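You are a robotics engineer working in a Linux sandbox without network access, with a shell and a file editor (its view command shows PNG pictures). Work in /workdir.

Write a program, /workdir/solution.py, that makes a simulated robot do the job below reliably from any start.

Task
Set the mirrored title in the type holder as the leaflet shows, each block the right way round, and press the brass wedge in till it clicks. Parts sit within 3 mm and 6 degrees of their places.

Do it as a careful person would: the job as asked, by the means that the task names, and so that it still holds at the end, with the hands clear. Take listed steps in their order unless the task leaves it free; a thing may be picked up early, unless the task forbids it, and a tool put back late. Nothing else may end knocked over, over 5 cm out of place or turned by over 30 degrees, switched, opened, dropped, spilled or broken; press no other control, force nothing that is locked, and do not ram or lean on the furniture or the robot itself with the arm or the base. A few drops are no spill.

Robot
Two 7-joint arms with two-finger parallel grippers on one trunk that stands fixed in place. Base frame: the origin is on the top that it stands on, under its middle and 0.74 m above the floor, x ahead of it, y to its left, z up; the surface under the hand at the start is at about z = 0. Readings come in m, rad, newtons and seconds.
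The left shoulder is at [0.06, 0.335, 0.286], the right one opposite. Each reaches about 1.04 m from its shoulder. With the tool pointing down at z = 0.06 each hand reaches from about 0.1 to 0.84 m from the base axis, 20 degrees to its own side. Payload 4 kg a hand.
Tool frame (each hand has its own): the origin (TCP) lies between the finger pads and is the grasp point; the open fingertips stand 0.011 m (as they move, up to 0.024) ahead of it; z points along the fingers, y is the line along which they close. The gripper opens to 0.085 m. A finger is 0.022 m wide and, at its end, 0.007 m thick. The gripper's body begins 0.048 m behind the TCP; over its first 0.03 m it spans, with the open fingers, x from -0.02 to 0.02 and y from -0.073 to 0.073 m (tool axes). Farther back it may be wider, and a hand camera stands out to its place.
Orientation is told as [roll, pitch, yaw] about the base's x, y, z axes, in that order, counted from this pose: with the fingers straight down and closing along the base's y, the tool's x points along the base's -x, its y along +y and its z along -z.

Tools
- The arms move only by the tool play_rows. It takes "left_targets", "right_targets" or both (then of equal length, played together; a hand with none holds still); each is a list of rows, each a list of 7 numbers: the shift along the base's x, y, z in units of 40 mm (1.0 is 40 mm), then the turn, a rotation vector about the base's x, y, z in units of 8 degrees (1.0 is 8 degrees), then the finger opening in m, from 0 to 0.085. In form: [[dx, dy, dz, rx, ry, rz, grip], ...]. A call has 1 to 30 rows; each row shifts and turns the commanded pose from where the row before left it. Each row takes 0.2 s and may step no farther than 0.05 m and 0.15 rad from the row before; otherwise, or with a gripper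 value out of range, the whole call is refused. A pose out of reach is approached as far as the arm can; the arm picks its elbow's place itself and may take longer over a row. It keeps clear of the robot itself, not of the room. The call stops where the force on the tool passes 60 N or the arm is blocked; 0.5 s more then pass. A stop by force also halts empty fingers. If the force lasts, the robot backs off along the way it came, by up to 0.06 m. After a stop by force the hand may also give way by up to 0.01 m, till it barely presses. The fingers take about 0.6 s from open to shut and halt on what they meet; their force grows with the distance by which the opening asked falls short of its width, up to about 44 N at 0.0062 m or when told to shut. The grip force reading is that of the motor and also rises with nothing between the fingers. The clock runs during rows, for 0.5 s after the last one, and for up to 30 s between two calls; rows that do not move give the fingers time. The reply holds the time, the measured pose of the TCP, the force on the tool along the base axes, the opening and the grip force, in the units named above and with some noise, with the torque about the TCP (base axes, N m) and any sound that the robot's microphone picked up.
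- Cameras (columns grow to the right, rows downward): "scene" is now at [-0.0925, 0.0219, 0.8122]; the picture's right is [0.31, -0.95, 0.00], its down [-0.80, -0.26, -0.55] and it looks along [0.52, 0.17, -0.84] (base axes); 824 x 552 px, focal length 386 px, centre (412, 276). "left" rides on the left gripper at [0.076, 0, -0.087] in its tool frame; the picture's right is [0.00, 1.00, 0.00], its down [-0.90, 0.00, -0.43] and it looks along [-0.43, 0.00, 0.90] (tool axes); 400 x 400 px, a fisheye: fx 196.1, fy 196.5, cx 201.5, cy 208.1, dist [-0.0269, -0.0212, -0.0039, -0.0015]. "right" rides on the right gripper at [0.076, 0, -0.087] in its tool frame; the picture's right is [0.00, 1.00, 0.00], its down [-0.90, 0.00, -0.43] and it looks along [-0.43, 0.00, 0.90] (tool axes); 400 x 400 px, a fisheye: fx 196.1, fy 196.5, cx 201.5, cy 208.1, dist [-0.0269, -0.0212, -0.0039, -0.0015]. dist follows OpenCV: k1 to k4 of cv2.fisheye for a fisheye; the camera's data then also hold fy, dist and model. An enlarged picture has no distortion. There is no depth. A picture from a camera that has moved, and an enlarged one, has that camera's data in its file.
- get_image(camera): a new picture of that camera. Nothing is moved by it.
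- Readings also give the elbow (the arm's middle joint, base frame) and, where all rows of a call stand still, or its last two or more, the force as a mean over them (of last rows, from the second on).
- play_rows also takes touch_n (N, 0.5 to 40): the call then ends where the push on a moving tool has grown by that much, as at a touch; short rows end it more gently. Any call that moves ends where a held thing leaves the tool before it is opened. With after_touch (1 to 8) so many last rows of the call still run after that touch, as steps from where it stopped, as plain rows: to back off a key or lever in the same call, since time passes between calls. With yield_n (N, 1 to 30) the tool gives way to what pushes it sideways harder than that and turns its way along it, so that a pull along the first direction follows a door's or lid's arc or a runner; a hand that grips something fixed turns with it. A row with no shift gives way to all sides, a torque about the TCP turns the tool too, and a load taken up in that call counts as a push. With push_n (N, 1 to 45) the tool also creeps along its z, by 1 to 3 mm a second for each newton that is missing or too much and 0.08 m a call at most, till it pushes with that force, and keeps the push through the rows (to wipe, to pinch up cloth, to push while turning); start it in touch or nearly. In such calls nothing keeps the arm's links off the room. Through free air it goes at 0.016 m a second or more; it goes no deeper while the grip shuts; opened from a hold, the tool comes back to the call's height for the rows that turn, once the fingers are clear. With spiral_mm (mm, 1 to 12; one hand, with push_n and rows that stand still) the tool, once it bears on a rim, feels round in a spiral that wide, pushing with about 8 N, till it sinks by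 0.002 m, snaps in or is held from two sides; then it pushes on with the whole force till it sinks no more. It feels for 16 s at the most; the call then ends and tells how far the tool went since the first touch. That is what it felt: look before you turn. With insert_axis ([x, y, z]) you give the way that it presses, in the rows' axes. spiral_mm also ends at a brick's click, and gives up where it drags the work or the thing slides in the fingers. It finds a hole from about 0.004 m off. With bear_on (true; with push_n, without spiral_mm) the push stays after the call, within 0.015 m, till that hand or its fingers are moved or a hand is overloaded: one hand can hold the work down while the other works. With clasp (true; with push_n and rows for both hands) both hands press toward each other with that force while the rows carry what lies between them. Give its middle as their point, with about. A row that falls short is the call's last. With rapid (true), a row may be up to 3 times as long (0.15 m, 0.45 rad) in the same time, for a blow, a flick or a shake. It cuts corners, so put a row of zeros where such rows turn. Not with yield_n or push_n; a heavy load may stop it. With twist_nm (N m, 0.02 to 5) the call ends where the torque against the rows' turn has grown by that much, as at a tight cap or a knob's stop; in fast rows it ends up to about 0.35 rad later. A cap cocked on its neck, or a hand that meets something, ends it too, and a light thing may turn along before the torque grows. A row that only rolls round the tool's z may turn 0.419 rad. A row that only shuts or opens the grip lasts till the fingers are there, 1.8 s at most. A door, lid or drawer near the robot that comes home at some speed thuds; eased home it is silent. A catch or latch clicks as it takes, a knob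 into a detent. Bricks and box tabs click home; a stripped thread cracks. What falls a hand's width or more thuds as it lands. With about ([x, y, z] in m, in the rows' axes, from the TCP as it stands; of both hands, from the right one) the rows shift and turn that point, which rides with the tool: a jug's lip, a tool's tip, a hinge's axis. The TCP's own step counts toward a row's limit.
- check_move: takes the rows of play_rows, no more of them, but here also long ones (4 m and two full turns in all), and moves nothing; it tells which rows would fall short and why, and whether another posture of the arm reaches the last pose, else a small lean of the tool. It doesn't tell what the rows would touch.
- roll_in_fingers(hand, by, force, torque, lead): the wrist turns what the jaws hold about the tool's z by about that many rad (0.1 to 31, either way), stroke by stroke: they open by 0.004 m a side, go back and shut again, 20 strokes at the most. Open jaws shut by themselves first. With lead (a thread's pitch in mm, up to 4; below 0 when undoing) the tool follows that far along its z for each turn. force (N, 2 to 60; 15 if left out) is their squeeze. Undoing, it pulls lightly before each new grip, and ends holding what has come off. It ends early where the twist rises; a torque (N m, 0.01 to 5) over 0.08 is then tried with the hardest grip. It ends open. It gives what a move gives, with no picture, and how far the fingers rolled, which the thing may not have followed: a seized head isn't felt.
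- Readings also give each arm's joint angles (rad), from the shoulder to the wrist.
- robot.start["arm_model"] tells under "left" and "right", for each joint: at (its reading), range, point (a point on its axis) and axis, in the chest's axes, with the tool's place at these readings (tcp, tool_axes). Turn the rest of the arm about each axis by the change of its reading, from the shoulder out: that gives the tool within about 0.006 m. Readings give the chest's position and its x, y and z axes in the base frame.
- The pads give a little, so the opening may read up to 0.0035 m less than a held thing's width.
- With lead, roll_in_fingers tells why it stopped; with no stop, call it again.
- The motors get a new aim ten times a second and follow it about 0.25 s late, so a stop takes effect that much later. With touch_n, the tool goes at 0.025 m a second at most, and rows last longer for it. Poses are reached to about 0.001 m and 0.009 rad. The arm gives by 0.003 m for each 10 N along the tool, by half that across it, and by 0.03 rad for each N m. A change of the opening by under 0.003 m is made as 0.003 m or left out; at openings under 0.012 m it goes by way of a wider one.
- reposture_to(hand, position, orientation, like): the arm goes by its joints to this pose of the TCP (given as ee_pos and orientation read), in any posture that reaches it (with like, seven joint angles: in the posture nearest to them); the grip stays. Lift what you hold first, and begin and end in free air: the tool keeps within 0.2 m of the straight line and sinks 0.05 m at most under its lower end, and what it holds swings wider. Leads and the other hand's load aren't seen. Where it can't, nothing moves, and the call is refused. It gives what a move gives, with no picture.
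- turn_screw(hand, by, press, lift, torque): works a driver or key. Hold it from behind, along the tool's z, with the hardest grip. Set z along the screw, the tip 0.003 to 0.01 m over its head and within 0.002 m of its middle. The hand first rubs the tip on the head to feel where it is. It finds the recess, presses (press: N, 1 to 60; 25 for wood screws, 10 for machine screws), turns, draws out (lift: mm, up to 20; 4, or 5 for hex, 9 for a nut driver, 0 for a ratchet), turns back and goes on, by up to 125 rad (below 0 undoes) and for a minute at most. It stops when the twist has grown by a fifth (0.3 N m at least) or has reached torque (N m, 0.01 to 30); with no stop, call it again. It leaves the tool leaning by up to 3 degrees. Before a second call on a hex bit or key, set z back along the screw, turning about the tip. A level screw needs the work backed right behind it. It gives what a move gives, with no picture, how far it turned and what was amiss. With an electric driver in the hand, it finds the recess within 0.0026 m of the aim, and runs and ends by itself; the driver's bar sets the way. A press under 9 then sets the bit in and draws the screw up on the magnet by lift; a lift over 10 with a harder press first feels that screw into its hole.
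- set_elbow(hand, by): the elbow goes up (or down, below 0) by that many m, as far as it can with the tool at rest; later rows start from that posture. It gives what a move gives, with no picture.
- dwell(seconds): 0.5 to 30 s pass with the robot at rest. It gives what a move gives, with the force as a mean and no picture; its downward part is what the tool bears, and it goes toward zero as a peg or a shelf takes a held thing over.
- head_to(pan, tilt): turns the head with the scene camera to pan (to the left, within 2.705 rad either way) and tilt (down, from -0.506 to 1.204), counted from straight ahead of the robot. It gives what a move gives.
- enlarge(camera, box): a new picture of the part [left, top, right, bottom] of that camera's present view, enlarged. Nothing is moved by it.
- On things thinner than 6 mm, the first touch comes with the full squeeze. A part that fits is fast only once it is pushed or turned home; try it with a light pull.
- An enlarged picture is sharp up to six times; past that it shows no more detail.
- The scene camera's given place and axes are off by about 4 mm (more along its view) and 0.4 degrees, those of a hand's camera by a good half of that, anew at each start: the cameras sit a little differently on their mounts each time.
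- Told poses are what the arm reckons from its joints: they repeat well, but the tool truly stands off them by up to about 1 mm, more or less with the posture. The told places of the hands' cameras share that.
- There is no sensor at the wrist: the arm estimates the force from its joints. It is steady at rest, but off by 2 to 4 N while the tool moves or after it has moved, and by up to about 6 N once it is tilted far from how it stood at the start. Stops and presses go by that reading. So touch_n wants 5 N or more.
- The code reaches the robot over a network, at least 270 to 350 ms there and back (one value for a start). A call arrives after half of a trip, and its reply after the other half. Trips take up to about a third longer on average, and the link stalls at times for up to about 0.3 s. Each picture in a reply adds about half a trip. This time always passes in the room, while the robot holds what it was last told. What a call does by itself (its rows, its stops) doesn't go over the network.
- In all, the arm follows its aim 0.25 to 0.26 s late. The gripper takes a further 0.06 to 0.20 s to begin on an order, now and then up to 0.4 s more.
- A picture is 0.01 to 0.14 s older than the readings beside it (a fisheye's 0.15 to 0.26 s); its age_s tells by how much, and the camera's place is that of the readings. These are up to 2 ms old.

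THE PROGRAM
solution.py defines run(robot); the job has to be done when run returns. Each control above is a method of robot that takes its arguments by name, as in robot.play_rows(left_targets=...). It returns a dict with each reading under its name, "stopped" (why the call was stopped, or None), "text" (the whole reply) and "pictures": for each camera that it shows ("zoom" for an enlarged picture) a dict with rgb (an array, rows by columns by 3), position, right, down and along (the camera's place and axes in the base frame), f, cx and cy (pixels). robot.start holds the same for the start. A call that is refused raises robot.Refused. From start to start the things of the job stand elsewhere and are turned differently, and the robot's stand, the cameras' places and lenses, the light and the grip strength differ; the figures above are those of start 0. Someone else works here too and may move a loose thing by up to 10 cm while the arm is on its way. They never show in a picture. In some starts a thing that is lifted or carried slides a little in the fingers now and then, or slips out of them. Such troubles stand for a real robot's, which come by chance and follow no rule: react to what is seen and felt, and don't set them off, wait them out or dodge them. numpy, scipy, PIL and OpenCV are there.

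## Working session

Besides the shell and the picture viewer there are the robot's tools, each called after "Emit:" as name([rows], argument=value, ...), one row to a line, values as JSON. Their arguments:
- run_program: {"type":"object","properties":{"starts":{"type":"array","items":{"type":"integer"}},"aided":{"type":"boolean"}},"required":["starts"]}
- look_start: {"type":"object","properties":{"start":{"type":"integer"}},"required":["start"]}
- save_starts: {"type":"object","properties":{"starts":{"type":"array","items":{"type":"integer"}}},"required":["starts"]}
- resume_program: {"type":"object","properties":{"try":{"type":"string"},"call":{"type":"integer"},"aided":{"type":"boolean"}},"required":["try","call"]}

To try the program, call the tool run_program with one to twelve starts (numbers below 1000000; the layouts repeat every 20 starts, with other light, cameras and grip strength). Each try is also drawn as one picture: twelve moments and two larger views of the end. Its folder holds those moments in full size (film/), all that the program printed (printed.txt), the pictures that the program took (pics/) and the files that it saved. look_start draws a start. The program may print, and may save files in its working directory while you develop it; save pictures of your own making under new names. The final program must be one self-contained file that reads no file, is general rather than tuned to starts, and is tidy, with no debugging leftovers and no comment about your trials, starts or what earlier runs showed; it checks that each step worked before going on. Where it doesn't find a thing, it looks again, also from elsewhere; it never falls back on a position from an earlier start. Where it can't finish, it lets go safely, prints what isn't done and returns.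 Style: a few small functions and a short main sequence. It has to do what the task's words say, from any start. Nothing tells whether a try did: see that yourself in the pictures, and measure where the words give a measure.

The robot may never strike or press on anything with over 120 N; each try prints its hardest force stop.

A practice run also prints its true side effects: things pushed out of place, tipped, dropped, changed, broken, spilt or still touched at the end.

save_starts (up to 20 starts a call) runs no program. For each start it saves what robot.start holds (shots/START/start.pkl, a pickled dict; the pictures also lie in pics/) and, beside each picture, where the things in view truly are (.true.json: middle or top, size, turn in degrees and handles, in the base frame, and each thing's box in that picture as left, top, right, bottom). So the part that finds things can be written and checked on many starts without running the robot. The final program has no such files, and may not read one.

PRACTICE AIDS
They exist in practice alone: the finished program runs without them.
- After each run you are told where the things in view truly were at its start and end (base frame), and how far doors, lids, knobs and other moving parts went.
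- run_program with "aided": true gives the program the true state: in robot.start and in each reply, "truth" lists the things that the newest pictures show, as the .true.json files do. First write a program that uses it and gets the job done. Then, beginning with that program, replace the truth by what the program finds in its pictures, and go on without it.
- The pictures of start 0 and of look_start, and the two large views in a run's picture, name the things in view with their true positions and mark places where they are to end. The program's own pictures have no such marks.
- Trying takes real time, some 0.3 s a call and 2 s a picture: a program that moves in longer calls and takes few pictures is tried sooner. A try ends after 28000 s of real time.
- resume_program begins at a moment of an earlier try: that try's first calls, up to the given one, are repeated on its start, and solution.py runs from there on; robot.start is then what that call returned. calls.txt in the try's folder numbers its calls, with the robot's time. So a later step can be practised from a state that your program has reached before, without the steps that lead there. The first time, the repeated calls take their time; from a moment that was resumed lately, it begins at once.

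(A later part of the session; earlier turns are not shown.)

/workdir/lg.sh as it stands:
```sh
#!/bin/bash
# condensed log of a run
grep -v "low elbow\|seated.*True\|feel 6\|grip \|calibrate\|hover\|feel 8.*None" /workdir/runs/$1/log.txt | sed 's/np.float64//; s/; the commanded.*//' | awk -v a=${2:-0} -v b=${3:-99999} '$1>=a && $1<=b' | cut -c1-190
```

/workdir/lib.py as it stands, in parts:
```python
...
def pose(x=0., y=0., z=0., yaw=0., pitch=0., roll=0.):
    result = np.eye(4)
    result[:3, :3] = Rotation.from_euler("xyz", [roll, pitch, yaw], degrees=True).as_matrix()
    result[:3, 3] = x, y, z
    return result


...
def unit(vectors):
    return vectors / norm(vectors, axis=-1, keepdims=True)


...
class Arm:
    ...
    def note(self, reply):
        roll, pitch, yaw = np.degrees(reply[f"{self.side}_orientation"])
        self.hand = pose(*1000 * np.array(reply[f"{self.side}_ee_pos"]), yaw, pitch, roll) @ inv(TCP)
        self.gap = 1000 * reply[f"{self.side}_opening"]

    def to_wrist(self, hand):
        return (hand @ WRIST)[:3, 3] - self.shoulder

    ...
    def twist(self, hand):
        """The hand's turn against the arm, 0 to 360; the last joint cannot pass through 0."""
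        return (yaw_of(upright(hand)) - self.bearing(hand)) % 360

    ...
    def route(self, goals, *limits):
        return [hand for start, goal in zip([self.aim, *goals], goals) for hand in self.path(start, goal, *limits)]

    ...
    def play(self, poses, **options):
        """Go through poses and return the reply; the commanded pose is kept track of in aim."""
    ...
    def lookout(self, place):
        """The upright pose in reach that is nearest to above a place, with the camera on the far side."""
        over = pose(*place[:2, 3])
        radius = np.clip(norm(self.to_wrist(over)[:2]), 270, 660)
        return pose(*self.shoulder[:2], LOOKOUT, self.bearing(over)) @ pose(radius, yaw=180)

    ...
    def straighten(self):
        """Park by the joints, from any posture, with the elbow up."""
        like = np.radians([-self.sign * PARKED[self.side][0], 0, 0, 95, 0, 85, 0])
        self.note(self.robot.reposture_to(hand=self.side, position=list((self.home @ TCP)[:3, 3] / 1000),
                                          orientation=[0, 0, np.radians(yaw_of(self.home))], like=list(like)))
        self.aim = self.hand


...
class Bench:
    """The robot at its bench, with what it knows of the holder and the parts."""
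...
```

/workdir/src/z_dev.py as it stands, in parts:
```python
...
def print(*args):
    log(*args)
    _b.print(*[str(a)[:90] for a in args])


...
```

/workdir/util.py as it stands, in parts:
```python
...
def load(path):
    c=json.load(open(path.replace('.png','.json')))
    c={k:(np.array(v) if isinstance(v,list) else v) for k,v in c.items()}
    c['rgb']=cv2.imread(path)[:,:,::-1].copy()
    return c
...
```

Emit:
run_program(starts=[35,23,24,30], aided=true)

```text
start 35: the program ran to its end; ended at 1587 s after 678 calls; force stops 0; side effects: none; picture: runs/024_start35/film.png
truly, at the start (base frame, m): type block middle [0.233, 0.16, 0.018], turned 86.0 degrees; type block middle [0.304, 0.21, 0.018], turned -101.0 degrees; type block middle [0.273, 0.255, 0.018], turned 165.0 degrees; type block middle [0.187, 0.168, 0.018], turned -125.0 degrees; type block middle [0.24, 0.217, 0.018], turned -93.0 degrees; type block middle [0.156, 0.401, 0.012], turned 100.0 degrees; type block middle [0.177, 0.225, 0.018], turned 84.0 degrees; type block middle [0.297, 0.152, 0.018], turned -96.0 degrees; type block middle [0.297, 0.39, 0.012], turned 136.0 degrees; locking wedge middle [0.227, 0.104, 0.017], turned -97.0 degrees; leaflet middle [0.534, -0.14, 0.133], turned -90.0 degrees; tie ribbon middle [0.264, -0.195, 0.001]; type board middle [0.238, 0.197, 0.005], turned -97.0 degrees; door lever middle [0.672, 0.911, 0.281], turned to -0.0 degrees (shut 0.0, open 40.0); leaflet middle [0.534, 0.29, 0.133], turned -90.0 degrees
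truly, at the end (base frame, m): type block middle [0.288, 0.016, 0.02], turned -90.0 degrees; type block middle [0.287, -0.053, 0.02], turned -89.0 degrees; type block middle [0.288, -0.03, 0.02], turned -89.0 degrees; type block middle [0.287, -0.006, 0.02], turned -90.0 degrees; type block middle [0.232, 0.02, 0.02], turned -90.0 degrees; type block middle [0.232, 0.002, 0.02], turned -90.0 degrees; type block middle [0.232, -0.017, 0.02], turned -90.0 degrees; type block middle [0.232, -0.034, 0.02], turned 90.0 degrees; type block middle [0.232, -0.052, 0.02], turned -90.0 degrees; locking wedge middle [0.26, -0.072, 0.019], turned 90.0 degrees
truly, parts that move: door lever turns from 0 (shut) to 40 (open) degrees: -0 at the start, -0 to -0 on the way, -0 at the end
wedge is no longer where it was; trying again
CHAOS drop of wedge; trying again
wedge is no longer where it was; trying again
wedge is no longer where it was; trying again
wedge is no longer where it was; trying again
G is no longer where it was; trying again
done

start 23: the program ran to its end; ended at 1861 s after 733 calls; force stops 0; side effects: none; picture: runs/024_start23/film.png
truly, at the start (base frame, m): type block middle [0.355, 0.055, 0.018], turned 47.0 degrees; type block middle [0.442, 0.049, 0.018], turned -140.0 degrees; type block middle [0.439, 0.135, 0.018], turned -138.0 degrees; type block middle [0.28, 0.096, 0.018], turned 138.0 degrees; type block middle [0.397, 0.095, 0.018], turned -132.0 degrees; type block middle [0.266, 0.358, 0.012], turned -121.0 degrees; type block middle [0.353, 0.141, 0.018], turned 45.0 degrees; type block middle [0.4, 0.009, 0.018], turned -135.0 degrees; type block middle [0.464, 0.253, 0.012], turned -148.0 degrees;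 locking wedge middle [0.315, 0.016, 0.017], turned -136.0 degrees; leaflet middle [0.582, -0.031, 0.133], turned -135.0 degrees; type board middle [0.383, 0.081, 0.005], turned -136.0 degrees; leaflet middle [0.278, -0.335, 0.133], turned -135.0 degrees
truly, at the end (base frame, m): type block middle [0.215, -0.05, 0.02], turned -135.0 degrees; type block middle [0.166, -0.1, 0.02], turned -135.0 degrees; type block middle [0.182, -0.082, 0.02], turned -135.0 degrees; type block middle [0.199, -0.066, 0.02], turned -135.0 degrees; type block middle [0.178, -0.009, 0.02], turned -135.0 degrees; type block middle [0.166, -0.022, 0.02], turned -135.0 degrees; type block middle [0.152, -0.035, 0.02], turned -135.0 degrees; type block middle [0.14, -0.047, 0.02], turned 45.0 degrees; type block middle [0.128, -0.06, 0.02], turned -135.0 degrees; locking wedge middle [0.133, -0.093, 0.019], turned 45.0 degrees; leaflet middle [0.278, -0.335, 0.133], turned -135.0 degrees
CHAOS drop of wedge; trying again
wedge is no longer where it was; trying again
wedge is no longer where it was; trying again
stopped in row 4 (right hand): the held thing left the tool; the commanded pose is now the
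the right hand does not get there; trying again
wedge is no longer where it was; trying again
wedge is no longer where it was; trying again
done

start 24: the program ran to its end; ended at 2926 s after 1011 calls; force stops 0; side effects: none; picture: runs/024_start24/film.png
truly, at the start (base frame, m): type block middle [0.37, 0.076, 0.018], turned 27.0 degrees; type block middle [0.47, 0.086, 0.018], turned -138.0 degrees; type block middle [0.465, 0.172, 0.018], turned -136.0 degrees; type block middle [0.338, 0.134, 0.018], turned -136.0 degrees; type block middle [0.407, 0.141, 0.018], turned 47.0 degrees; type block middle [0.372, 0.285, 0.012], turned -39.0 degrees; type block middle [0.378, 0.199, 0.018], turned -78.0 degrees; type block middle [0.429, 0.044, 0.018], turned -133.0 degrees; type block middle [0.55, 0.226, 0.012], turned 169.0 degrees; locking wedge middle [0.344, 0.049, 0.017], turned -134.0 degrees; leaflet middle [0.618, 0.004, 0.133], turned -135.0 degrees; type board middle [0.41, 0.116, 0.005], turned -134.0 degrees; leaflet middle [0.314, -0.3, 0.133], turned -135.0 degrees
truly, at the end (base frame, m): type block middle [0.251, -0.015, 0.02], turned -135.0 degrees; type block middle [0.201, -0.064, 0.02], turned -135.0 degrees; type block middle [0.218, -0.048, 0.02], turned -135.0 degrees; type block middle [0.234, -0.031, 0.02], turned -135.0 degrees; type block middle [0.212, 0.024, 0.02], turned -137.0 degrees; type block middle [0.2, 0.012, 0.02], turned -135.0 degrees; type block middle [0.185, -0.002, 0.02], turned -135.0 degrees; type block middle [0.172, -0.016, 0.02], turned 41.0 degrees; type block middle [0.157, -0.031, 0.02], turned -135.0 degrees; locking wedge middle [0.274, 0.081, 0.011], turned -160.0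 degrees; leaflet middle [0.314, -0.3, 0.133], turned -135.0 degrees
G is no longer where it was; trying again
CHAOS drop of wedge; trying again
the fingers did not get hold of wedge; trying again
the fingers did not get hold of wedge; trying again
the fingers did not get hold of wedge; trying again
the fingers did not get hold of wedge; trying again
the fingers did not get hold of wedge; trying again
the fingers did not get hold of wedge; trying again
the fingers did not get hold of wedge; trying again
the fingers did not get hold of wedge; trying again
the fingers did not get hold of wedge; trying again
the fingers did not get hold of wedge; trying again
stopped in row 5 (right hand): the held thing left the tool; the commanded pose is now the
something is in the way at R; trying again
R is no longer where it was; trying again
R is no longer where it was; trying again
the left hand does not get there; trying again
the left hand does not get there; trying again
R is no longer where it was; trying again
R is no longer where it was; trying again
R is no longer where it was; trying again
stopped in row 18 (right hand): the arm was blocked (upper arm on something outside); the 
R is no longer where it was; trying again
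R is no longer where it was; trying again
Not finished: R could not be set

start 30: the program ran to its end; ended at 1387 s after 555 calls; force stops 0; side effects: none; picture: runs/024_start30/film.png
truly, at the start (base frame, m): type block middle [0.287, 0.093, 0.018], turned 51.0 degrees; type block middle [0.376, 0.079, 0.018], turned 69.0 degrees; type block middle [0.367, 0.164, 0.018], turned -172.0 degrees; type block middle [0.24, 0.136, 0.018], turned -134.0 degrees; type block middle [0.326, 0.136, 0.018], turned -128.0 degrees; type block middle [0.413, 0.307, 0.012], turned -113.0 degrees; type block middle [0.279, 0.179, 0.018], turned 49.0 degrees; type block middle [0.335, 0.05, 0.018], turned -131.0 degrees; type block middle [0.477, 0.203, 0.012], turned -48.0 degrees; locking wedge middle [0.25, 0.052, 0.017], turned -132.0 degrees; leaflet middle [0.582, -0.031, 0.133], turned -135.0 degrees; type board middle [0.313, 0.122, 0.005], turned -132.0 degrees; leaflet middle [0.278, -0.335, 0.133], turned -135.0 degrees
truly, at the end (base frame, m): type block middle [0.215, -0.051, 0.02], turned -135.0 degrees; type block middle [0.166, -0.099, 0.02], turned -135.0 degrees; type block middle [0.182, -0.083, 0.02], turned -135.0 degrees; type block middle [0.199, -0.066, 0.02], turned -135.0 degrees; type block middle [0.178, -0.01, 0.02], turned -135.0 degrees; type block middle [0.166, -0.022, 0.02], turned -135.0 degrees; type block middle [0.152, -0.036, 0.02], turned -135.0 degrees; type block middle [0.141, -0.047, 0.02], turned 45.0 degrees; type block middle [0.128, -0.06, 0.02], turned -135.0 degrees; locking wedge middle [0.133, -0.093, 0.019], turned -135.0 degrees; leaflet middle [0.278, -0.335, 0.133], turned -135.0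 degrees
CHAOS drop of wedge; trying again
wedge is no longer where it was; trying again
wedge is no longer where it was; trying again
wedge is no longer where it was; trying again
wedge is no longer where it was; trying again
done
```

```bash
cd /workdir; cat > lw.sh <<'E'
#!/bin/bash
# log from the first plan for a part on
./lg.sh $1 | grep -v "seated.*False\|lumps" | awk -v n="PLAN ${2:-wedge}" 'index($0,n){p=1} p' | sed 's/, -\?0\.[0-9], -\?0\.[0-9]\]/]/g; s/ cpu [0-4]$//; s/\.[0-9]\([],]\)/\1/g' | cut -c1-150 | head -${3:-60}
E
chmod +x lw.sh; ./lw.sh 024_start35; echo; ./lw.sh 024_start30
```

```text
   535 PLAN wedge right set 11.4 [225, 104, 3, -6] -> [260, -70, 8, 0] leans 0 0
   549 wedge is no longer where it was; trying again
   563 PLAN wedge right set 11.4 [231, 104, -1, -6] -> [260, -70, 8, 0] leans 0 0
   588 CHAOS drop of wedge; trying again
   603    stray wedge [([258, -23, 38, -0, 0, 98], (0.78))]
   629 PLAN wedge right shift 21.0 [258, -23, 38, -0, 0, 98] -> [237, 137, 8, -134, 0, 90] leans 17 15 cpu 5
   745    stray wedge [([237, 137, 14, -133, 1, 97], (0.86))]
   766 PLAN wedge left shift 21.0 [237, 137, 14, -133, 1, 97] -> [212, 242, 45, -83, -90, -141] leans 47 45
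   828    stray wedge [([229, 227, 48, -131, -89, 84], (0.65))]
   846 PLAN wedge right shift 11.4 [229, 227, 48, -131, -89, 84] -> [237, 152, 45, -83, -90, 128] leans 0 0
   853 wedge is no longer where it was; trying again
   866    stray wedge [([229, 228, 48, 132, -89, -179], (0.86))]
   888 PLAN wedge right shift 11.4 [229, 228, 48, 132, -89, -179] -> [237, 152, 45, -83, -90, 128] leans 0 0
   895 wedge is no longer where it was; trying again
   908    stray wedge [([229, 227, 48, 154, -89, 158], (0.86))]
   928 PLAN wedge right shift 11.4 [229, 227, 48, 154, -89, 158] -> [237, 152, 45, -83, -90, 128] leans 0 0
   974    stray wedge [([237, 152, 48, 114, -89, -69], (0.93))]
   995 PLAN wedge right shift 11.4 [237, 152, 48, 114, -89, -69] -> [209, 215, 3, -179] leans 45 45
  1000 wedge is no longer where it was; trying again
  1016    stray wedge [([237, 152, 47, -175, -90, -138], (0.89))]
  1034 PLAN wedge right shift 11.4 [237, 152, 47, -175, -90, -138] -> [229, 225, 3, -179] leans 45 45
  1083 PLAN wedge right set 11.4 [229, 224, 5, 0] -> [260, -70, 8, 0] leans 0 0
  1173 PLAN B right drag 22.4 [290, -56, 2, -90] -> [365, -56, 2, -90] leans 0 0 cpu 16
  1218    feel 15 [-0] None 
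  1260    stray B [([288, -56, 8, -90, -0, 1], (0.77))]
  1283 PLAN B right shift 30.0 [288, -56, 8, -90, -0, 1] -> [229, 135, 3, -44] leans 2 0
  1322    stray B [([229, 135, 6, -44], (0.95))]
  1322 PLAN B right set 30.0 [229, 135, 6, -44] -> [287, -53, 8, -89] leans 0 0
  1370 PLAN G right shift 30.0 [232, -54, 8, -90] -> [229, 135, 3, -44] leans 0 0
  1377 G is no longer where it was; trying again
  1392    stray G [([233, -55, 8, -90, 0, 2], (0.81))]
  1415 PLAN G right shift 30.0 [233, -55, 8, -90, 0, 2] -> [229, 135, 3, -44] leans 2 0
  1455    stray G [([230, 134, 6, -44], (0.96))]
  1455 PLAN G right set 30.0 [230, 134, 6, -44] -> [232, -52, 8, -89] leans 0 0
  1500 PLAN wedge right set 11.4 [231, 225, 2, 0] -> [260, -70, 8, 0] leans 0 0
  1555    feel 30 [-0, -0, 15] stopped in row 21 (right hand) SNAP
  1574 done

   561 PLAN wedge right set 11.4 [249, 51, 4, -42] -> [133, -93, 8, -45] leans 0 0
   593 CHAOS drop of wedge; trying again
   607    stray wedge [([228, 26, 6, -43, 0, 90], (0.78))]
   631 PLAN wedge left drag 86.6 [228, 26, 6, -43, 0, 90] -> [299, -44, 6, -43, 0, 90] leans 0 0 cpu 6
   669    feel 15 [0, 0, 1] None 
   693    short right [295, -50, 117, -62, -0, 1] [292, -51, 110, -14] 1.051] hardest press of base, trunk or arm so far: 63 N stops so far: 1 stopped
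   728 PLAN wedge left push 86.6 [228, 26, 6, -43, 0, 90] -> [151, 99, 6, -43, 0, 90] leans 0 0 cpu 6
   764    feel 15 [0] None 
   812    short right [253, -11, 112, -5] [256, -14, 110, -6]  1.051] hardest press of base, trunk or arm so far: 63 N stops so far: 2 stopped in row 
   814    short right [251, -12, 119, -8] [311, -185, 480, -150]  1.051] hardest press of base, trunk or arm so far: 63 N stops so far: 3 stopped in r
   838    stray wedge [([287, -29, 6, 136, -0, -88], (0.71))]
   863 PLAN wedge right shift 21.0 [287, -29, 6, -43, 0, 88] -> [308, 77, 8, -0, -0, 90] leans 15 15
   912    stray wedge [([307, 77, 12, 179, -0, -91], (0.86))]
   933 PLAN wedge right shift 21.0 [307, 77, 12, 179, -0, -91] -> [294, 136, 45, 158, -90, 156] leans 45 45
   979    stray wedge [([293, 136, 48, 97, -90, -140], (0.78))]
   999 PLAN wedge right shift 11.4 [293, 136, 48, 97, -90, -140] -> [318, 66, 45, 158, -90, -158] leans 0 0
  1007 wedge is no longer where it was; trying again
  1020    stray wedge [([293, 136, 48, 25, -89, -69], (0.78))]
  1039 PLAN wedge right shift 11.4 [293, 136, 48, 25, -89, -69] -> [318, 66, 45, 158, -90, -158] leans 0 0
  1046 wedge is no longer where it was; trying again
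  1060    stray wedge [([293, 136, 48, -115, 89, 107], (0.77))]
  1078 PLAN wedge right shift 11.4 [293, 136, 48, 64, -89, -107] -> [318, 66, 45, 158, -90, -158] leans 0 0
  1123    stray wedge [([317, 66, 48, 87, -90, -87], (0.88))]
  1141 PLAN wedge right shift 11.4 [317, 66, 48, 87, -90, -87] -> [336, 151, 3, 179] leans 45 45
  1150 wedge is no longer where it was; trying again
  1165    stray wedge [([318, 66, 47, -167, 89, 12], (0.85))]
  1187 PLAN wedge right shift 11.4 [318, 66, 47, 12, -89, -12] -> [336, 151, 3, 179] leans 45 45
  1193 wedge is no longer where it was; trying again
  1208    stray wedge [([318, 66, 47, -97, 90, 82], (0.88))]
  1227 PLAN wedge right shift 11.4 [318, 66, 47, 82, -90, -82] -> [336, 151, 3, 179] leans 45 45
  1273 PLAN wedge right set 11.4 [335, 151, 5, -0] -> [133, -93, 8, -45] leans 0 0
  1354    feel 30 [0, 0, 15] stopped in row 18 (right hand) SNAP
  1372 done
  1381    short right [197, -75, 186, -26] [311, -185, 480, -150]  1.051] hardest press of base, trunk or arm so far: 63 N stops so far: 4 stopped in 
```

```bash
cd /workdir; ./lw.sh 024_start23; echo; ./lw.sh 024_start24 wedge 75
```

```text
   601 PLAN wedge right set 11.4 [314, 14, 4, -46] -> [133, -93, 8, -45] leans 0 0
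   637 CHAOS drop of wedge; trying again
   724    stray wedge [([86, -129, 6, 133, 0, 88], (0.87))]
   750 PLAN wedge left drag 44.8 [86, -129, 6, 133, 0, 88] -> [99, -150, 6, 133, 0, 88] leans 0 0 cpu 7
   780    feel 15 [-0, 0, 1] None 
   798    stray wedge [([112, -132, 7, 133, 0, -95], (0.86))]
   828 PLAN wedge left drag 45.6 [112, -132, 7, 133, 0, -95] -> [165, -185, 7, 133, 0, -95] leans 0 0 cpu 6
   865    feel 15 [-1, -0, 1] None 
   883    stray wedge [([159, -181, 6, 133, 0, -96], (0.86))]
   901    short left [268, -135, 125, -140] [135, 610, 280, -105] 58] left joints allow a turn about the tool's z of: [2.094, -1.92] chest position: [
   902    short left [268, -136, 125, -140] [135, 610, 280, -105] 58] left joints allow a turn about the tool's z of: [2.094, -1.92] chest position: [
   904    short left [268, -136, 125, -140] [135, 610, 280, -105] 58] left joints allow a turn about the tool's z of: [2.094, -1.92] chest position: [
   912 PLAN wedge left shift 21.0 [159, -181, 6, 133, 0, -96] -> [321, 55, 8, 0, -0, -90] leans 6 0 cpu 6
   980    stray wedge [([320, 75, 11, -0, 0, 89], (0.78))]
   998 PLAN wedge right shift 21.0 [320, 75, 11, 180, -0, -89] -> [201, 129, 45, -121, -90, 76] leans 45 45
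  1049    stray wedge [([201, 129, 41, 98, -89, -143], (0.72))]
  1069 PLAN wedge right shift 11.4 [201, 129, 41, 98, -89, -143] -> [331, 66, 45, -121, -90, 121] leans 0 0
  1084 wedge is no longer where it was; trying again
  1097    stray wedge [([201, 129, 41, 71, -89, -116], (0.81))]
  1116 PLAN wedge right shift 11.4 [201, 129, 41, 71, -89, -116] -> [331, 66, 45, -121, -90, 121] leans 0 0
  1130 wedge is no longer where it was; trying again
  1145    stray wedge [([201, 129, 41, 92, -89, -137], (0.76))]
  1167 PLAN wedge right shift 11.4 [201, 129, 41, 92, -89, -137] -> [331, 66, 45, -121, -90, 121] leans 0 0
  1221    stray wedge [([331, 66, 48, -106, 89, 73], (0.84))]
  1242 PLAN wedge right shift 11.4 [331, 66, 48, 73, -89, -73] -> [264, 207, 3, -180] leans 45 45
  1263 stopped in row 4 (right hand): the held thing left the tool
  1283    stray wedge [([329, 64, 47, -93, 89, 81], (0.8))]
  1302 PLAN wedge right shift 11.4 [329, 64, 47, 86, -89, -81] -> [229, 172, 3, -135] leans 45 45
  1330    short right [216, 159, 44, -135, 44, 0] [215, 158, 33, -135, 45, -0] ad) right joints allow a turn about the tool's z of: [0, -1.047] chest 
  1331    short right [215, 159, 40, -134, 44, 1] [215, 158, 33, -135, 45, -0] ad) right joints allow a turn about the tool's z of: [0, -1.047] chest 
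  1332 the right hand does not get there; trying again
  1369    stray wedge [([328, 65, 47, -114, 89, 60], (0.8))]
  1388 PLAN wedge left shift 11.4 [328, 65, 47, 65, -89, -60] -> [158, 101, 3, -45] leans 45 45
  1404 wedge is no longer where it was; trying again
  1430    stray wedge [([328, 65, 47, 68, -89, -64], (0.78))]
  1452 PLAN wedge left shift 11.4 [328, 65, 47, 68, -89, -64] -> [158, 101, 3, -45] leans 45 45
  1468 wedge is no longer where it was; trying again
  1494    stray wedge [([328, 65, 47, 59, -89, -53], (0.77))]
  1516 PLAN wedge right drag 21.8 [328, 65, 47, 59, -89, -53] -> [346, 83, 47, 59, -89, -53] leans 0 0
  1533    feel 15 [0, 1, 2] None 
  1546    stray wedge [([340, 110, 11, -88, -0, -93], (0.77))]
  1566 PLAN wedge left shift 21.0 [340, 110, 11, -88, -0, -93] -> [201, 129, 45, -121, -90, 76] leans 45 45
  1629    stray wedge [([201, 127, 41, 80, -89, -123], (0.72))]
  1648 PLAN wedge right shift 11.4 [201, 127, 41, 80, -89, -123] -> [331, 66, 45, -121, -90, 121] leans 0 0
  1702    stray wedge [([332, 66, 48, 86, -89, -87], (0.84))]
  1722 PLAN wedge right push 20.6 [332, 66, 48, 86, -89, -87] -> [388, 65, 48, 86, -89, -87] leans 0 0
  1742    feel 15 [-0] None 
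  1756    stray wedge [([368, 65, 5, 177], (0.92))]
  1756 PLAN wedge right set 11.4 [368, 65, 5, -2] -> [133, -93, 8, -45] leans 0 0
  1828    feel 30 [-0, -1, 15] stopped in row 18 (right hand) SNAP
  1846 done

   561 PLAN wedge right set 11.4 [345, 48, 3, -44] -> [169, -57, 8, -45] leans 0 0
   593 CHAOS drop of wedge; trying again
   608    stray wedge [([305, 44, 7, -44, -0, 101], (0.76))]
   630 PLAN wedge right shift 21.0 [305, 44, 7, 135, 0, -101] -> [216, 144, 45, 170, -90, 144] leans 47 45
   644    feel 8 [-1, 1, 5] stopped in row 6 (right hand): 
   647 the fingers did not get hold of wedge; trying again
   662    stray wedge [([290, 30, 5, -44, 0, -85], (0.72))]
   682 PLAN wedge right shift 21.0 [290, 30, 5, 135, -0, 85] -> [393, 152, 45, 170, -90, -125] leans 45 45
   704 the fingers did not get hold of wedge; trying again
   719    stray wedge [([303, 42, 6, -44, -0, 101], (0.75))]
   736    short right [309, -21, 218, -47] [311, -185, 480, -150] [[1], [0, 1, -0.0001], [0, 0.0001, 1]] head pan, tilt: [0.452, 1.052
   742 PLAN wedge right shift 21.0 [303, 42, 6, 135, 0, -101] -> [215, 173, 8, -135, 0, -90] leans 11 0 cpu 9
   760    feel 8 [0, -0, 2] stopped in row 6 (right hand): 
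   766 the fingers did not get hold of wedge; trying again
   785    stray wedge [([308, 48, 7, -44, -0, 101], (0.75))]
   806 PLAN wedge right shift 21.0 [308, 48, 7, 136, 0, -101] -> [215, 173, 8, -135, 0, -90] leans 11 0 cpu 7
   825    short right [301, 40, 9, -44, -0, 12] [302, 40, 2, -44, -0, 11] turn about the tool's z of: [5.585, -2.967] chest position: [-0, 0.0001, 0.2
   828 the fingers did not get hold of wedge; trying again
   830    short right [301, 40, 102, -43, -0, 11] [301, 40, 110, -44, -0, 12] llow a turn about the tool's z of: [5.411, -2.793] chest position: [-0, 
   847    stray wedge [([311, 51, 7, -43, 0, 101], (0.8))]
   868 PLAN wedge right shift 21.0 [311, 51, 7, 136, -0, -101] -> [230, 158, 45, 170, -90, 144] leans 46 45
   882    feel 8 [-2, 0, 5] stopped in row 6 (right hand): 
   885 the fingers did not get hold of wedge; trying again
   900    stray wedge [([311, 51, 8, 136, -0, -100], (0.82))]
   923 PLAN wedge right drag 76.3 [311, 51, 8, 136, -0, -100] -> [346, 86, 8, 136, -0, -100] leans 0 0
   942    feel 15 [-1] None 
   977    stray wedge [([302, 41, 5, -44, -0, -86], (0.76))]
   996 PLAN wedge right shift 21.0 [302, 41, 5, 135, 0, 86] -> [407, 152, 45, 170, -90, -125] leans 45 45
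  1018 the fingers did not get hold of wedge; trying again
  1033    stray wedge [([301, 40, 4, -44, 0, -84], (0.8))]
  1047    short right [313, -4, 206, -43] [311, -185, 480, -150] 0, 0], [0, 0, 1]] head pan, tilt: [0.452, 1.052] stops so far: 2 stopped in row 
  1052 PLAN wedge right drag 75.6 [301, 40, 4, -44, 0, -84] -> [354, 93, 4, -44, 0, -84] leans 0 0
  1075    feel 15 [0] None 
  1110    stray wedge [([304, 43, 6, 135, 0, 88], (0.76))]
  1128 PLAN wedge right shift 21.0 [304, 43, 6, 135, 0, 88] -> [414, 159, 45, 170, -90, -125] leans 45 45
  1149 the fingers did not get hold of wedge; trying again
  1164    stray wedge [([318, 57, 7, 136, 0, -101], (0.76))]
  1186 PLAN wedge right drag 76.3 [318, 57, 7, 136, 0, -101] -> [353, 93, 7, 136, 0, -101] leans 0 0
  1205    feel 15 [0] None 
  1240    stray wedge [([311, 50, 5, 135, 0, 85], (0.79))]
  1260 PLAN wedge right shift 21.0 [311, 50, 5, 135, 0, 85] -> [378, 124, 45, 170, -90, -125] leans 45 45
  1282 the fingers did not get hold of wedge; trying again
  1296    stray wedge [([325, 64, 7, 135, 0, -98], (0.82))]
  1312    short right [322, -1, 211, -45] [311, -185, 480, -150] [[1, 0, 0.0001], [0, 1, 0], [-0.0001, 0, 1]] head pan, tilt: [0.452, 1.052]
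  1318 PLAN wedge right shift 21.0 [325, 64, 7, 135, 0, -98] -> [216, 130, 45, 170, -90, 144] leans 46 45
  1338 the fingers did not get hold of wedge; trying again
  1353    stray wedge [([324, 63, 7, -44, 0, 101], (0.75))]
  1371 PLAN wedge right drag 76.1 [324, 63, 7, -44, 0, 101] -> [359, 98, 7, -44, 0, 101] leans 0 0
  1391    feel 15 [0] None 
  1426    stray wedge [([319, 58, 6, -44, -0, -88], (0.75))]
  1445 PLAN wedge right shift 21.0 [319, 58, 6, 135, 0, 88] -> [393, 138, 45, 170, -90, -125] leans 45 45
  1467 the fingers did not get hold of wedge; trying again
  1482    stray wedge [([333, 72, 7, 135, -0, -100], (0.83))]
  1500    short right [323, 2, 219, -47] [311, -185, 480, -150] 01, 1]] head pan, tilt: [0.452, 1.052] hardest press of base, trunk or arm so far: 48 
  1505 PLAN wedge right shift 21.0 [333, 72, 7, 135, -0, -100] -> [223, 137, 45, 170, -90, 144] leans 46 45
  1518    feel 8 [-0, 0, 5] stopped in row 6 (right hand): 
  1523 stopped in row 5 (right hand): the held thing left the tool
  1558    stray wedge [([273, 80, -0, 109], (0.78))]
  1558 PLAN wedge right set 11.4 [273, 80, -0, 109] -> [169, -57, 8, -45] leans 1 0
  1666 PLAN R right drag 27.7 [186, -3, 1, -135] -> [133, 49, 1, -135] leans 0 0 cpu 12
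  1695 something is in the way at R; trying again
  1708    stray R [([182, -3, 9, -136, -3, -3], (0.66))]
  1731 PLAN R right shift 30.0 [182, -3, 9, -136, -3, -3] -> [350, 137, 3, -135] leans 5 0
  1738 R is no longer where it was; trying again
  1757    stray R [([175, -10, 24, 43, -81, 179], (0.57))]
  1780 PLAN R right shift 30.0 [175, -10, 24, 43, -81, 179] -> [245, 174, 13, 170, -90, -125] leans 9 0 cpu 6
  1791 R is no longer where it was; trying again
  1810    stray R [([181, -4, 8, -136, -5, -2], (0.68))]
  1834 PLAN R left shift 30.0 [181, -4, 8, -136, -5, -2] -> [350, 137, 3, -135] leans 6 0
  1846    short left [275, 55, 87, 69, 3, 4] [183, -4, 59, 43, 5, 2] ] chest position: [-0, 0.0001, 0.2858] chest axes: [[1], [0, 1, 0], [0, 0.0
  1847    short left [275, 54, 88, 70, 3, 4] [183, -4, 59, 43, 5, 2] ] chest position: [-0, 0.0001, 0.2858] chest axes: [[1], [0, 1, 0], [0, 0.0
  1848    short left [275, 53, 88, 69, 3, 3] [183, -4, 59, 43, 5, 2] ] chest position: [-0, 0.0001, 0.2858] chest axes: [[1], [0, 1, 0], [0, 0.0
  1848 the left hand does not get there; trying again
  1895    stray R [([182, -5, 9, -136, -6, -1], (0.68))]
  1915    short right [230, -37, 195, -31] [311, -185, 480, -150] , 1]] head pan, tilt: [0.452, 1.052] hardest press of base, trunk or arm so far: 48
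```

```bash
cd /workdir; grep -l "hardest press" runs/*/log.txt; python - <<'E'
import pickle, numpy as np
s=pickle.load(open('shots/10/start.pkl','rb'))
m=s['arm_model']['right']
print(m.keys() if isinstance(m,dict) else m)
for j in m['joints'] if 'joints' in m else []: print(j)
print([k for k in s])
E
awk '$1>=660 && $1<=816' runs/024_start30/log.txt | cut -c1-330; grep -n "69[0-9]\.\|68[0-9]\." runs/024_start30/calls.txt
```

```text
runs/024_start24/log.txt
runs/024_start30/log.txt
dict_keys(['at', 'range', 'point', 'axis', 'slides', 'tcp', 'tool_axes'])
['stopped', 'text', 'time_s', 'left_ee_pos', 'left_orientation', 'left_wrist_force', 'left_ft_torque', 'left_opening', 'left_grip_force', 'left_joint angles', 'left_elbow', 'right_ee_pos', 'right_orientation', 'right_wrist_force', 'right_ft_torque', 'right_opening', 'right_grip_force', 'right_joint angles', 'right_elbow', 'chest position', 'chest axes', 'head pan, tilt', 'pictures', 'arm_model']
   669    feel 15 [0.5, 0.4, 1.5] None 
   693    short right [295.8, -50.0, 117.0, -62.8, -0.7, 1.3] [292.9, -51.4, 110.0, -14.9, 0.0, 0.0] 1.051] hardest press of base, trunk or arm so far: 63 N stops so far: 1 stopped in row 11 (right hand): the arm was blocked (upper arm on something outside); the commanded pose is now the measured one
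   716    seated wedge False [(0.0, [-0.0, -0.0, 0.0, 0.0]), (0.0, [-0.0, -0.0, 0.0, 0.0]), (0.15, [-0.0, -0.1, 0.1, 0.7])]
   716    lumps wedge [293.0, -51.0] []
   728 PLAN wedge left push 86.6 [228.8, 26.5, 6.2, -43.4, 0.3, 90.5] -> [151.8, 99.4, 6.2, -43.4, 0.3, 90.5] leans 0 0 cpu 6
   750    feel 6 [1.0, -0.9, 8.4] stopped in row 23 (left hand): 
   764    feel 15 [0.3, -0.5, -0.4] None 
   789    seated wedge False [(0.0, [-0.0, -0.0, 0.0, 0.0]), (0.0, [-0.0, -0.0, 0.0, 0.0]), (0.0, [-0.0, -0.0, 0.0, 0.0])]
   789    lumps wedge [186.0, 53.0] [[257.0, -14.0, 14.0]]
   812    short right [253.5, -11.0, 112.4, -5.9, -0.6, 0.4] [256.7, -14.3, 110.0, -6.9, 0.0, 0.0]  1.051] hardest press of base, trunk or arm so far: 63 N stops so far: 2 stopped in row 3 (right hand): the arm was blocked (upper arm on something outside); the commanded pose is now the measured one
   814    short right [251.6, -12.8, 119.5, -8.9, -0.4, 0.4] [311.1, -185.0, 480.0, -150.0, 0.0, 0.0]  1.051] hardest press of base, trunk or arm so far: 63 N stops so far: 3 stopped in row 2 (right hand): the arm was blocked (upper arm on something outside); the commanded pose is now the measured one
287:287 683.7 s play_rows
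288:288 684.0 s enlarge
289:289 688.6 s play_rows
290:290 688.9 s enlarge
291:291 692.8 s play_rows
292:292 696.6 s play_rows
293:293 696.9 s check_move
```

View /workdir/runs/024_start30/film.png

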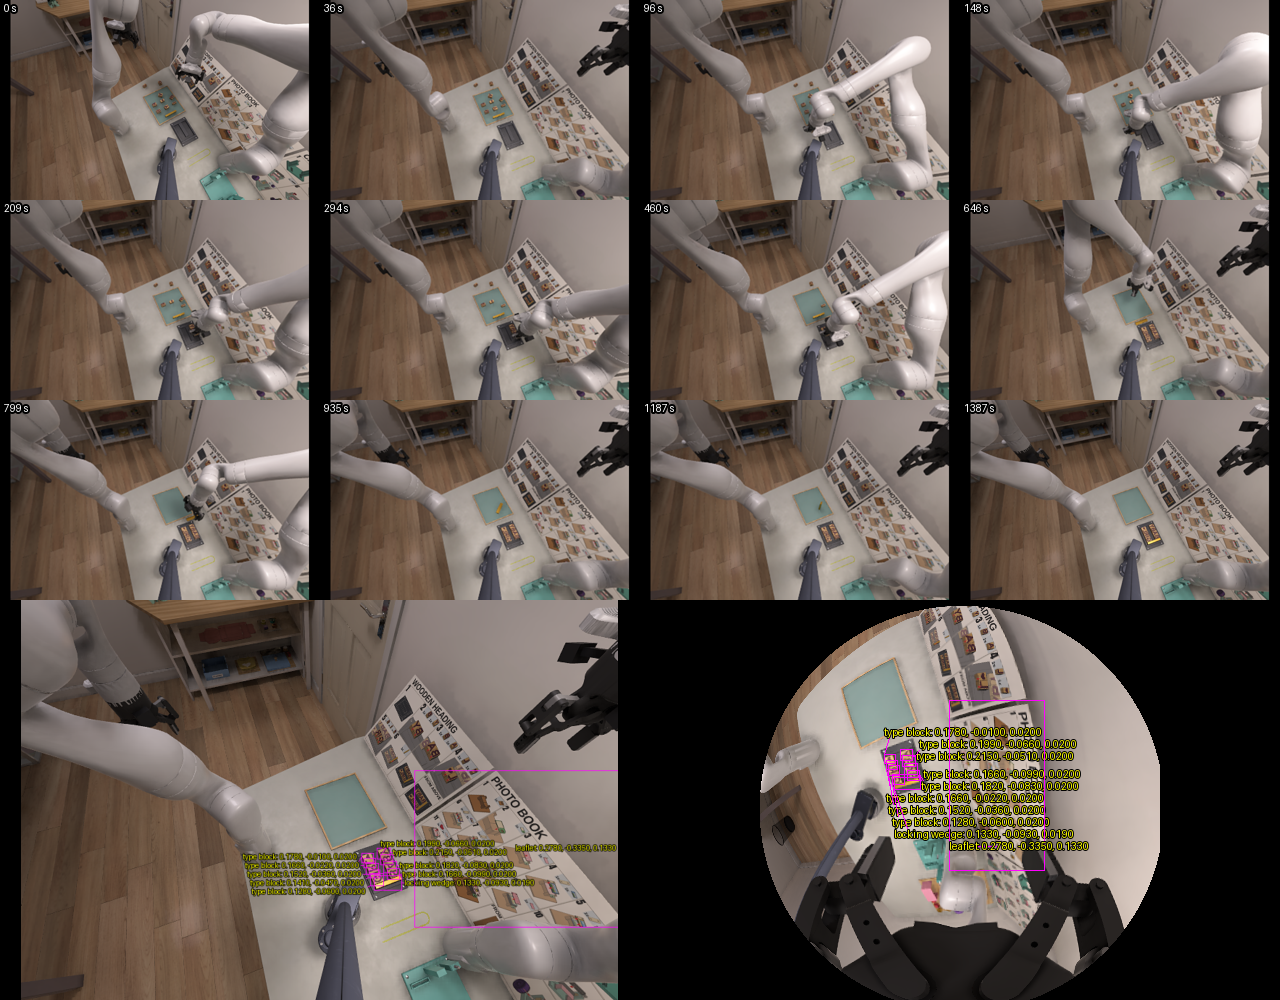

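```bash
cd /workdir; python - <<'E'
import pickle, numpy as np
np.set_printoptions(suppress=True,precision=3)
s=pickle.load(open('shots/10/start.pkl','rb'))
m=s['arm_model']['right']
for k in m: print(k,np.array(m[k]).tolist())
print(s['text'][-700:])
E
cat > explore4.py <<'E'

def run(robot):
    bench = Bench(robot)
    for arm in bench.arms: arm.straighten()
    arm = bench.arms[0]
    def show(tag, r):
        print(tag, "tw %.0f" % arm.twist(arm.hand), np.degrees(r["right_joint angles"]).round().astype(int).tolist(), (np.array(r["right_elbow"])*1000).round().astype(int).tolist(), r["stopped"] or "")
    for x, y in ((165,-60),(400,150)):
        place = arm.lookout(pose(x, y))
        for tw in (180, 135, 90, 60, 30, 90, 180, 225, 255, 275, 295, 315, 335, 270, 180):
            goal = place @ pose(yaw=tw-180)
            r = arm.play(arm.route([goal])+[goal])
            show((x,y), r)
E
cat lib.py explore4.py > solution.py
```

```text
at [0.81001, 0.37036, 0.00314, 1.41215, -0.00209, 1.36031, 2.33333]
range [[-3.05433, 3.05433], [-2.19911, 2.19911], [-3.05433, 3.05433], [0.03491, 2.53073], [-3.05433, 3.05433], [-2.04204, 2.04204], [-3.05433, 3.05433]]
point [[0.06, -0.33, -0.1283], [0.0639, -0.3337, 0.0], [0.121, -0.2829, 0.1961], [0.1689, -0.2234, 0.3923], [0.3053, -0.0718, 0.3484], [0.3768, 0.0031, 0.3262], [0.3764, 0.0031, 0.1587]]
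axis [[0.0, 0.0, 1.0], [-0.7243, 0.6895, 0.0], [-0.2496, -0.2622, -0.9322], [-0.7223, 0.6916, -0.0011], [-0.6764, -0.706, 0.2102], [-0.7219, 0.692, 0.001], [0.0016, 0.0003, 1.0]]
slides [False, False, False, False, False, False, False]
tcp [0.3762, 0.0031, 0.0167]
tool_axes [[-1.0, 0.0017, 0.0016], [0.0017, 1.0, -0.0003], [-0.0016, -0.0003, -1.0]]
.4365, 0.2563]
left_orientation: [0.0, 0.0, 0.0]
left_wrist_force: [0.0, 0.0, 0.0]
left_ft_torque: [0.0, 0.0, 0.0]
left_opening: 0.0852
left_grip_force: 0.1
left_joint angles: [0.197, 0.483, 0.668, 1.48, -0.305, 1.285, -2.639]
left_elbow: [0.2571, 0.297, 0.6561]
right_ee_pos: [0.3762, 0.0031, 0.3025]
right_orientation: [0.0, 0.002, -0.002]
right_wrist_force: [0.0, 0.0, 0.0]
right_ft_torque: [0.0, 0.0, 0.0]
right_opening: 0.0852
right_grip_force: 0.0
right_joint angles: [0.81, 0.37, 0.003, 1.412, -0.002, 1.36, 2.334]
right_elbow: [0.1691, -0.2229, 0.6781]
chest position: [-0.0, 0.0002, 0.2859]
chest axes: [[1.0, -0.0002, 0.0], [0.0002, 1.0, 0.0], [0.0, 0.0, 1.0]]
head pan, tilt: [0.45, 1.035]
```

Emit:
run_program(starts=[12], aided=true)

```text
start 12: the program ran to its end; ended at 88 s after 32 calls; force stops 0; side effects: none; picture: runs/025_start12/film.png
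truly, at the start (base frame, m): type block middle [0.239, 0.353, 0.018], turned 94.0 degrees; type block middle [0.302, 0.412, 0.018], turned -93.0 degrees; type block middle [0.237, 0.469, 0.018], turned -91.0 degrees; type block middle [0.175, 0.352, 0.018], turned -91.0 degrees; type block middle [0.217, 0.407, 0.018], turned 15.0 degrees; type block middle [0.15, 0.597, 0.012], turned -90.0 degrees; type block middle [0.174, 0.41, 0.018], turned 92.0 degrees; type block middle [0.317, 0.324, 0.018], turned 145.0 degrees; type block middle [0.379, 0.418, 0.012], turned 86.0 degrees; locking wedge middle [0.24, 0.297, 0.017], turned -89.0 degrees; leaflet middle [0.534, 0.49, 0.133], turned -90.0 degrees; leaflet middle [0.534, 0.06, 0.133], turned -90.0 degrees; tie ribbon middle [0.264, 0.005, 0.001]; type board middle [0.238, 0.391, 0.005], turned -89.0 degrees
truly, at the end (base frame, m): type block middle [0.239, 0.353, 0.018], turned 94.0 degrees; type block middle [0.302, 0.412, 0.018], turned -93.0 degrees; type block middle [0.237, 0.469, 0.018], turned -91.0 degrees; type block middle [0.175, 0.352, 0.018], turned -91.0 degrees; type block middle [0.217, 0.407, 0.018], turned 15.0 degrees; type block middle [0.15, 0.597, 0.012], turned -90.0 degrees; type block middle [0.174, 0.41, 0.018], turned 92.0 degrees; type block middle [0.317, 0.324, 0.018], turned 145.0 degrees; type block middle [0.379, 0.418, 0.012], turned 86.0 degrees; locking wedge middle [0.24, 0.297, 0.017], turned -89.0 degrees; leaflet middle [0.534, 0.06, 0.133], turned -90.0 degrees; tie ribbon middle [0.264, 0.005, 0.001]; type board middle [0.238, 0.391, 0.005], turned -89.0 degrees; leaflet middle [0.534, 0.49, 0.133], turned -90.0 degrees
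(165, -60) tw 180 [57, 15, -14, 129, 6, 37, -6] [122, -245, 693] 
(165, -60) tw 135 [67, 14, -2, 129, 1, 36, -45] [104, -239, 694] 
(165, -60) tw 90 [75, 14, 8, 130, -3, 36, -87] [91, -234, 694] 
(165, -60) tw 60 [80, 14, 14, 129, -6, 37, -113] [84, -229, 694] 
(165, -60) tw 30 [85, 14, 20, 129, -8, 37, -141] [74, -225, 693] 
(165, -60) tw 90 [74, 14, 6, 129, -2, 37, -87] [94, -234, 694] 
(165, -60) tw 180 [58, 14, -12, 129, 5, 37, -5] [120, -244, 693] 
(165, -60) tw 225 [49, 16, -23, 129, 10, 37, 34] [137, -251, 692] 
(165, -60) tw 255 [43, 17, -31, 129, 14, 37, 60] [151, -255, 690] 
(165, -60) tw 275 [40, 17, -34, 128, 15, 38, 78] [158, -256, 688] 
(165, -60) tw 295 [35, 19, -40, 128, 19, 39, 95] [170, -260, 686] 
(165, -60) tw 315 [32, 20, -46, 128, 23, 40, 111] [185, -261, 682] 
(165, -60) tw 335 [28, 22, -52, 128, 26, 41, 127] [201, -265, 677] 
(165, -60) tw 270 [40, 17, -34, 128, 16, 38, 73] [158, -255, 688] 
(165, -60) tw 181 [57, 15, -14, 129, 6, 37, -5] [122, -244, 693] 
(400, 150) tw 180 [52, 47, -5, 69, 4, 65, -2] [252, -92, 575] 
(400, 150) tw 135 [58, 46, 6, 69, -5, 65, -41] [229, -76, 576] 
(400, 150) tw 90 [63, 47, 17, 69, -13, 66, -81] [205, -58, 573] 
(400, 150) tw 60 [66, 47, 24, 70, -19, 67, -107] [190, -47, 569] 
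(400, 150) tw 30 [69, 48, 31, 70, -24, 68, -133] [177, -35, 562] 
(400, 150) tw 90 [63, 47, 17, 69, -14, 66, -81] [204, -57, 572] 
(400, 150) tw 180 [52, 47, -5, 69, 4, 65, -2] [252, -93, 576] 
(400, 150) tw 225 [47, 47, -16, 69, 14, 65, 36] [276, -110, 572] 
(400, 150) tw 255 [43, 49, -24, 68, 19, 67, 63] [294, -119, 565] 
(400, 150) tw 275 [41, 50, -29, 68, 23, 67, 80] [305, -126, 560] 
(400, 150) tw 295 [39, 51, -33, 68, 27, 69, 98] [316, -131, 554] 
(400, 150) tw 316 [37, 52, -38, 68, 31, 70, 116] [327, -137, 548] 
(400, 150) tw 335 [35, 53, -42, 68, 34, 71, 134] [337, -141, 540] 
(400, 150) tw 270 [41, 50, -27, 68, 22, 67, 76] [303, -124, 561] 
(400, 150) tw 180 [52, 46, -6, 69, 5, 64, -3] [254, -95, 576]
```

```bash
cd /workdir; cat > explore4.py <<'E'

def run(robot):
    robot.start["pictures"] = {s: robot.get_image(camera=s)["pictures"][s] for s in ("left", "right")}
    bench = Bench(robot)
    arm = bench.arms[0]
    def show(tag, r):
        print(tag, "tw %.0f" % arm.twist(arm.hand), arm.hand[:3,3].round(), np.degrees(r["right_joint angles"]).round().astype(int).tolist(), (np.array(r["right_elbow"])*1000).round().astype(int).tolist(), r["stopped"] or "")
    show("start", robot.start)
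    place = arm.hand
    for d in range(20, 120, 15):
        goal = place @ pose(yaw=d)
        r = arm.play(arm.route([goal])+[goal])
        show(d, r)
        if r["stopped"]: break
E
cat lib.py explore4.py > solution.py
```

```text
(no output)
```

Emit:
resume_program(try="024_start30", call=289)

```text
start 30: the program ran to its end; ended at 697 s after 7 calls; force stops 0; side effects: none; picture: runs/026_start30/film.png
truly, at the start (base frame, m): type block middle [0.287, 0.093, 0.018], turned 51.0 degrees; type block middle [0.376, 0.079, 0.018], turned 69.0 degrees; type block middle [0.367, 0.164, 0.018], turned -172.0 degrees; type block middle [0.24, 0.136, 0.018], turned -134.0 degrees; type block middle [0.326, 0.136, 0.018], turned -128.0 degrees; type block middle [0.413, 0.307, 0.012], turned -113.0 degrees; type block middle [0.279, 0.179, 0.018], turned 49.0 degrees; type block middle [0.335, 0.05, 0.018], turned -131.0 degrees; type block middle [0.477, 0.203, 0.012], turned -48.0 degrees; locking wedge middle [0.25, 0.052, 0.017], turned -132.0 degrees; leaflet middle [0.582, -0.031, 0.133], turned -135.0 degrees; type board middle [0.313, 0.122, 0.005], turned -132.0 degrees; leaflet middle [0.278, -0.335, 0.133], turned -135.0 degrees
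truly, at the end (base frame, m): type block middle [0.215, -0.051, 0.02], turned -135.0 degrees; type block middle [0.166, -0.099, 0.02], turned -135.0 degrees; type block middle [0.182, -0.083, 0.02], turned -135.0 degrees; type block middle [0.199, -0.067, 0.02], turned -135.0 degrees; type block middle [0.178, -0.01, 0.02], turned -135.0 degrees; type block middle [0.166, -0.022, 0.02], turned -135.0 degrees; type block middle [0.152, -0.036, 0.02], turned -135.0 degrees; type block middle [0.14, -0.048, 0.02], turned 45.0 degrees; type block middle [0.127, -0.061, 0.02], turned -135.0 degrees; locking wedge middle [0.281, -0.037, 0.006], turned -133.0 degrees; type board middle [0.317, 0.126, 0.005], turned -132.0 degrees; leaflet middle [0.278, -0.335, 0.133], turned -135.0 degrees; leaflet middle [0.582, -0.031, 0.133], turned -135.0 degrees; tie ribbon middle [0.048, -0.183, 0.001]
start tw 180 [292. -51. 110.] [7, 37, -63, 116, 41, 53, -42] [306, -307, 626] 
20 tw 200 [293. -51. 110.] [5, 39, -67, 116, 45, 56, -25] [323, -315, 614] 
35 tw 215 [293. -51. 109.] [4, 42, -71, 116, 48, 59, -14] [339, -321, 601] 
50 tw 230 [293. -52. 110.] [3, 45, -74, 116, 50, 61, -1] [351, -325, 589] 
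65 tw 245 [294. -50. 114.] [3, 47, -78, 115, 53, 64, 11] [362, -327, 579] 
80 tw 249 [296. -49. 118.] [3, 47, -79, 115, 54, 65, 14] [362, -327, 579] stopped in row 3 (right hand): the arm was blocked (upper arm on something outside); the commanded pose is now the measured one
```

```bash
cd /workdir; cat > explore4.py <<'E'

def run(robot):
    robot.start["pictures"] = {s: robot.get_image(camera=s)["pictures"][s] for s in ("left", "right")}
    bench = Bench(robot)
    arm = bench.arms[0]
    def show(tag, r):
        arm.note(r)
        e = np.array(r["right_elbow"])*1000 - arm.shoulder; w = unit(arm.to_wrist(arm.hand)[:2])
        print(tag, r["time_s"], "tw %.0f" % arm.twist(arm.hand), arm.hand[:3,3].round(1), np.degrees(r["right_joint angles"]).round().astype(int).tolist(), "out %.0f z %.0f" % (e[0]*w[1]-e[1]*w[0], e[2]), r["stopped"] or "")
    show("start", robot.start)
    place = arm.hand
    for i in range(2):
        r = robot.set_elbow(hand="right", by=.2); show("elbow", r); print(r["text"][-150:].replace("\n"," "))
    for tag, goal in [(d, place @ pose(yaw=d)) for d in (0, 115, 0, -115, 0)] + [("home", arm.home), ("back", place), ("home", arm.home), ("back", place @ pose(yaw=-115)), ("mid", place), ("home", arm.home), ("back", place @ pose(yaw=115)), ("mid", place)]:
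        r = arm.play(arm.route([goal])+[goal])
        show(tag, r)
        if r["stopped"]: break
E
cat lib.py explore4.py > solution.py
```

```text
(no output)
```

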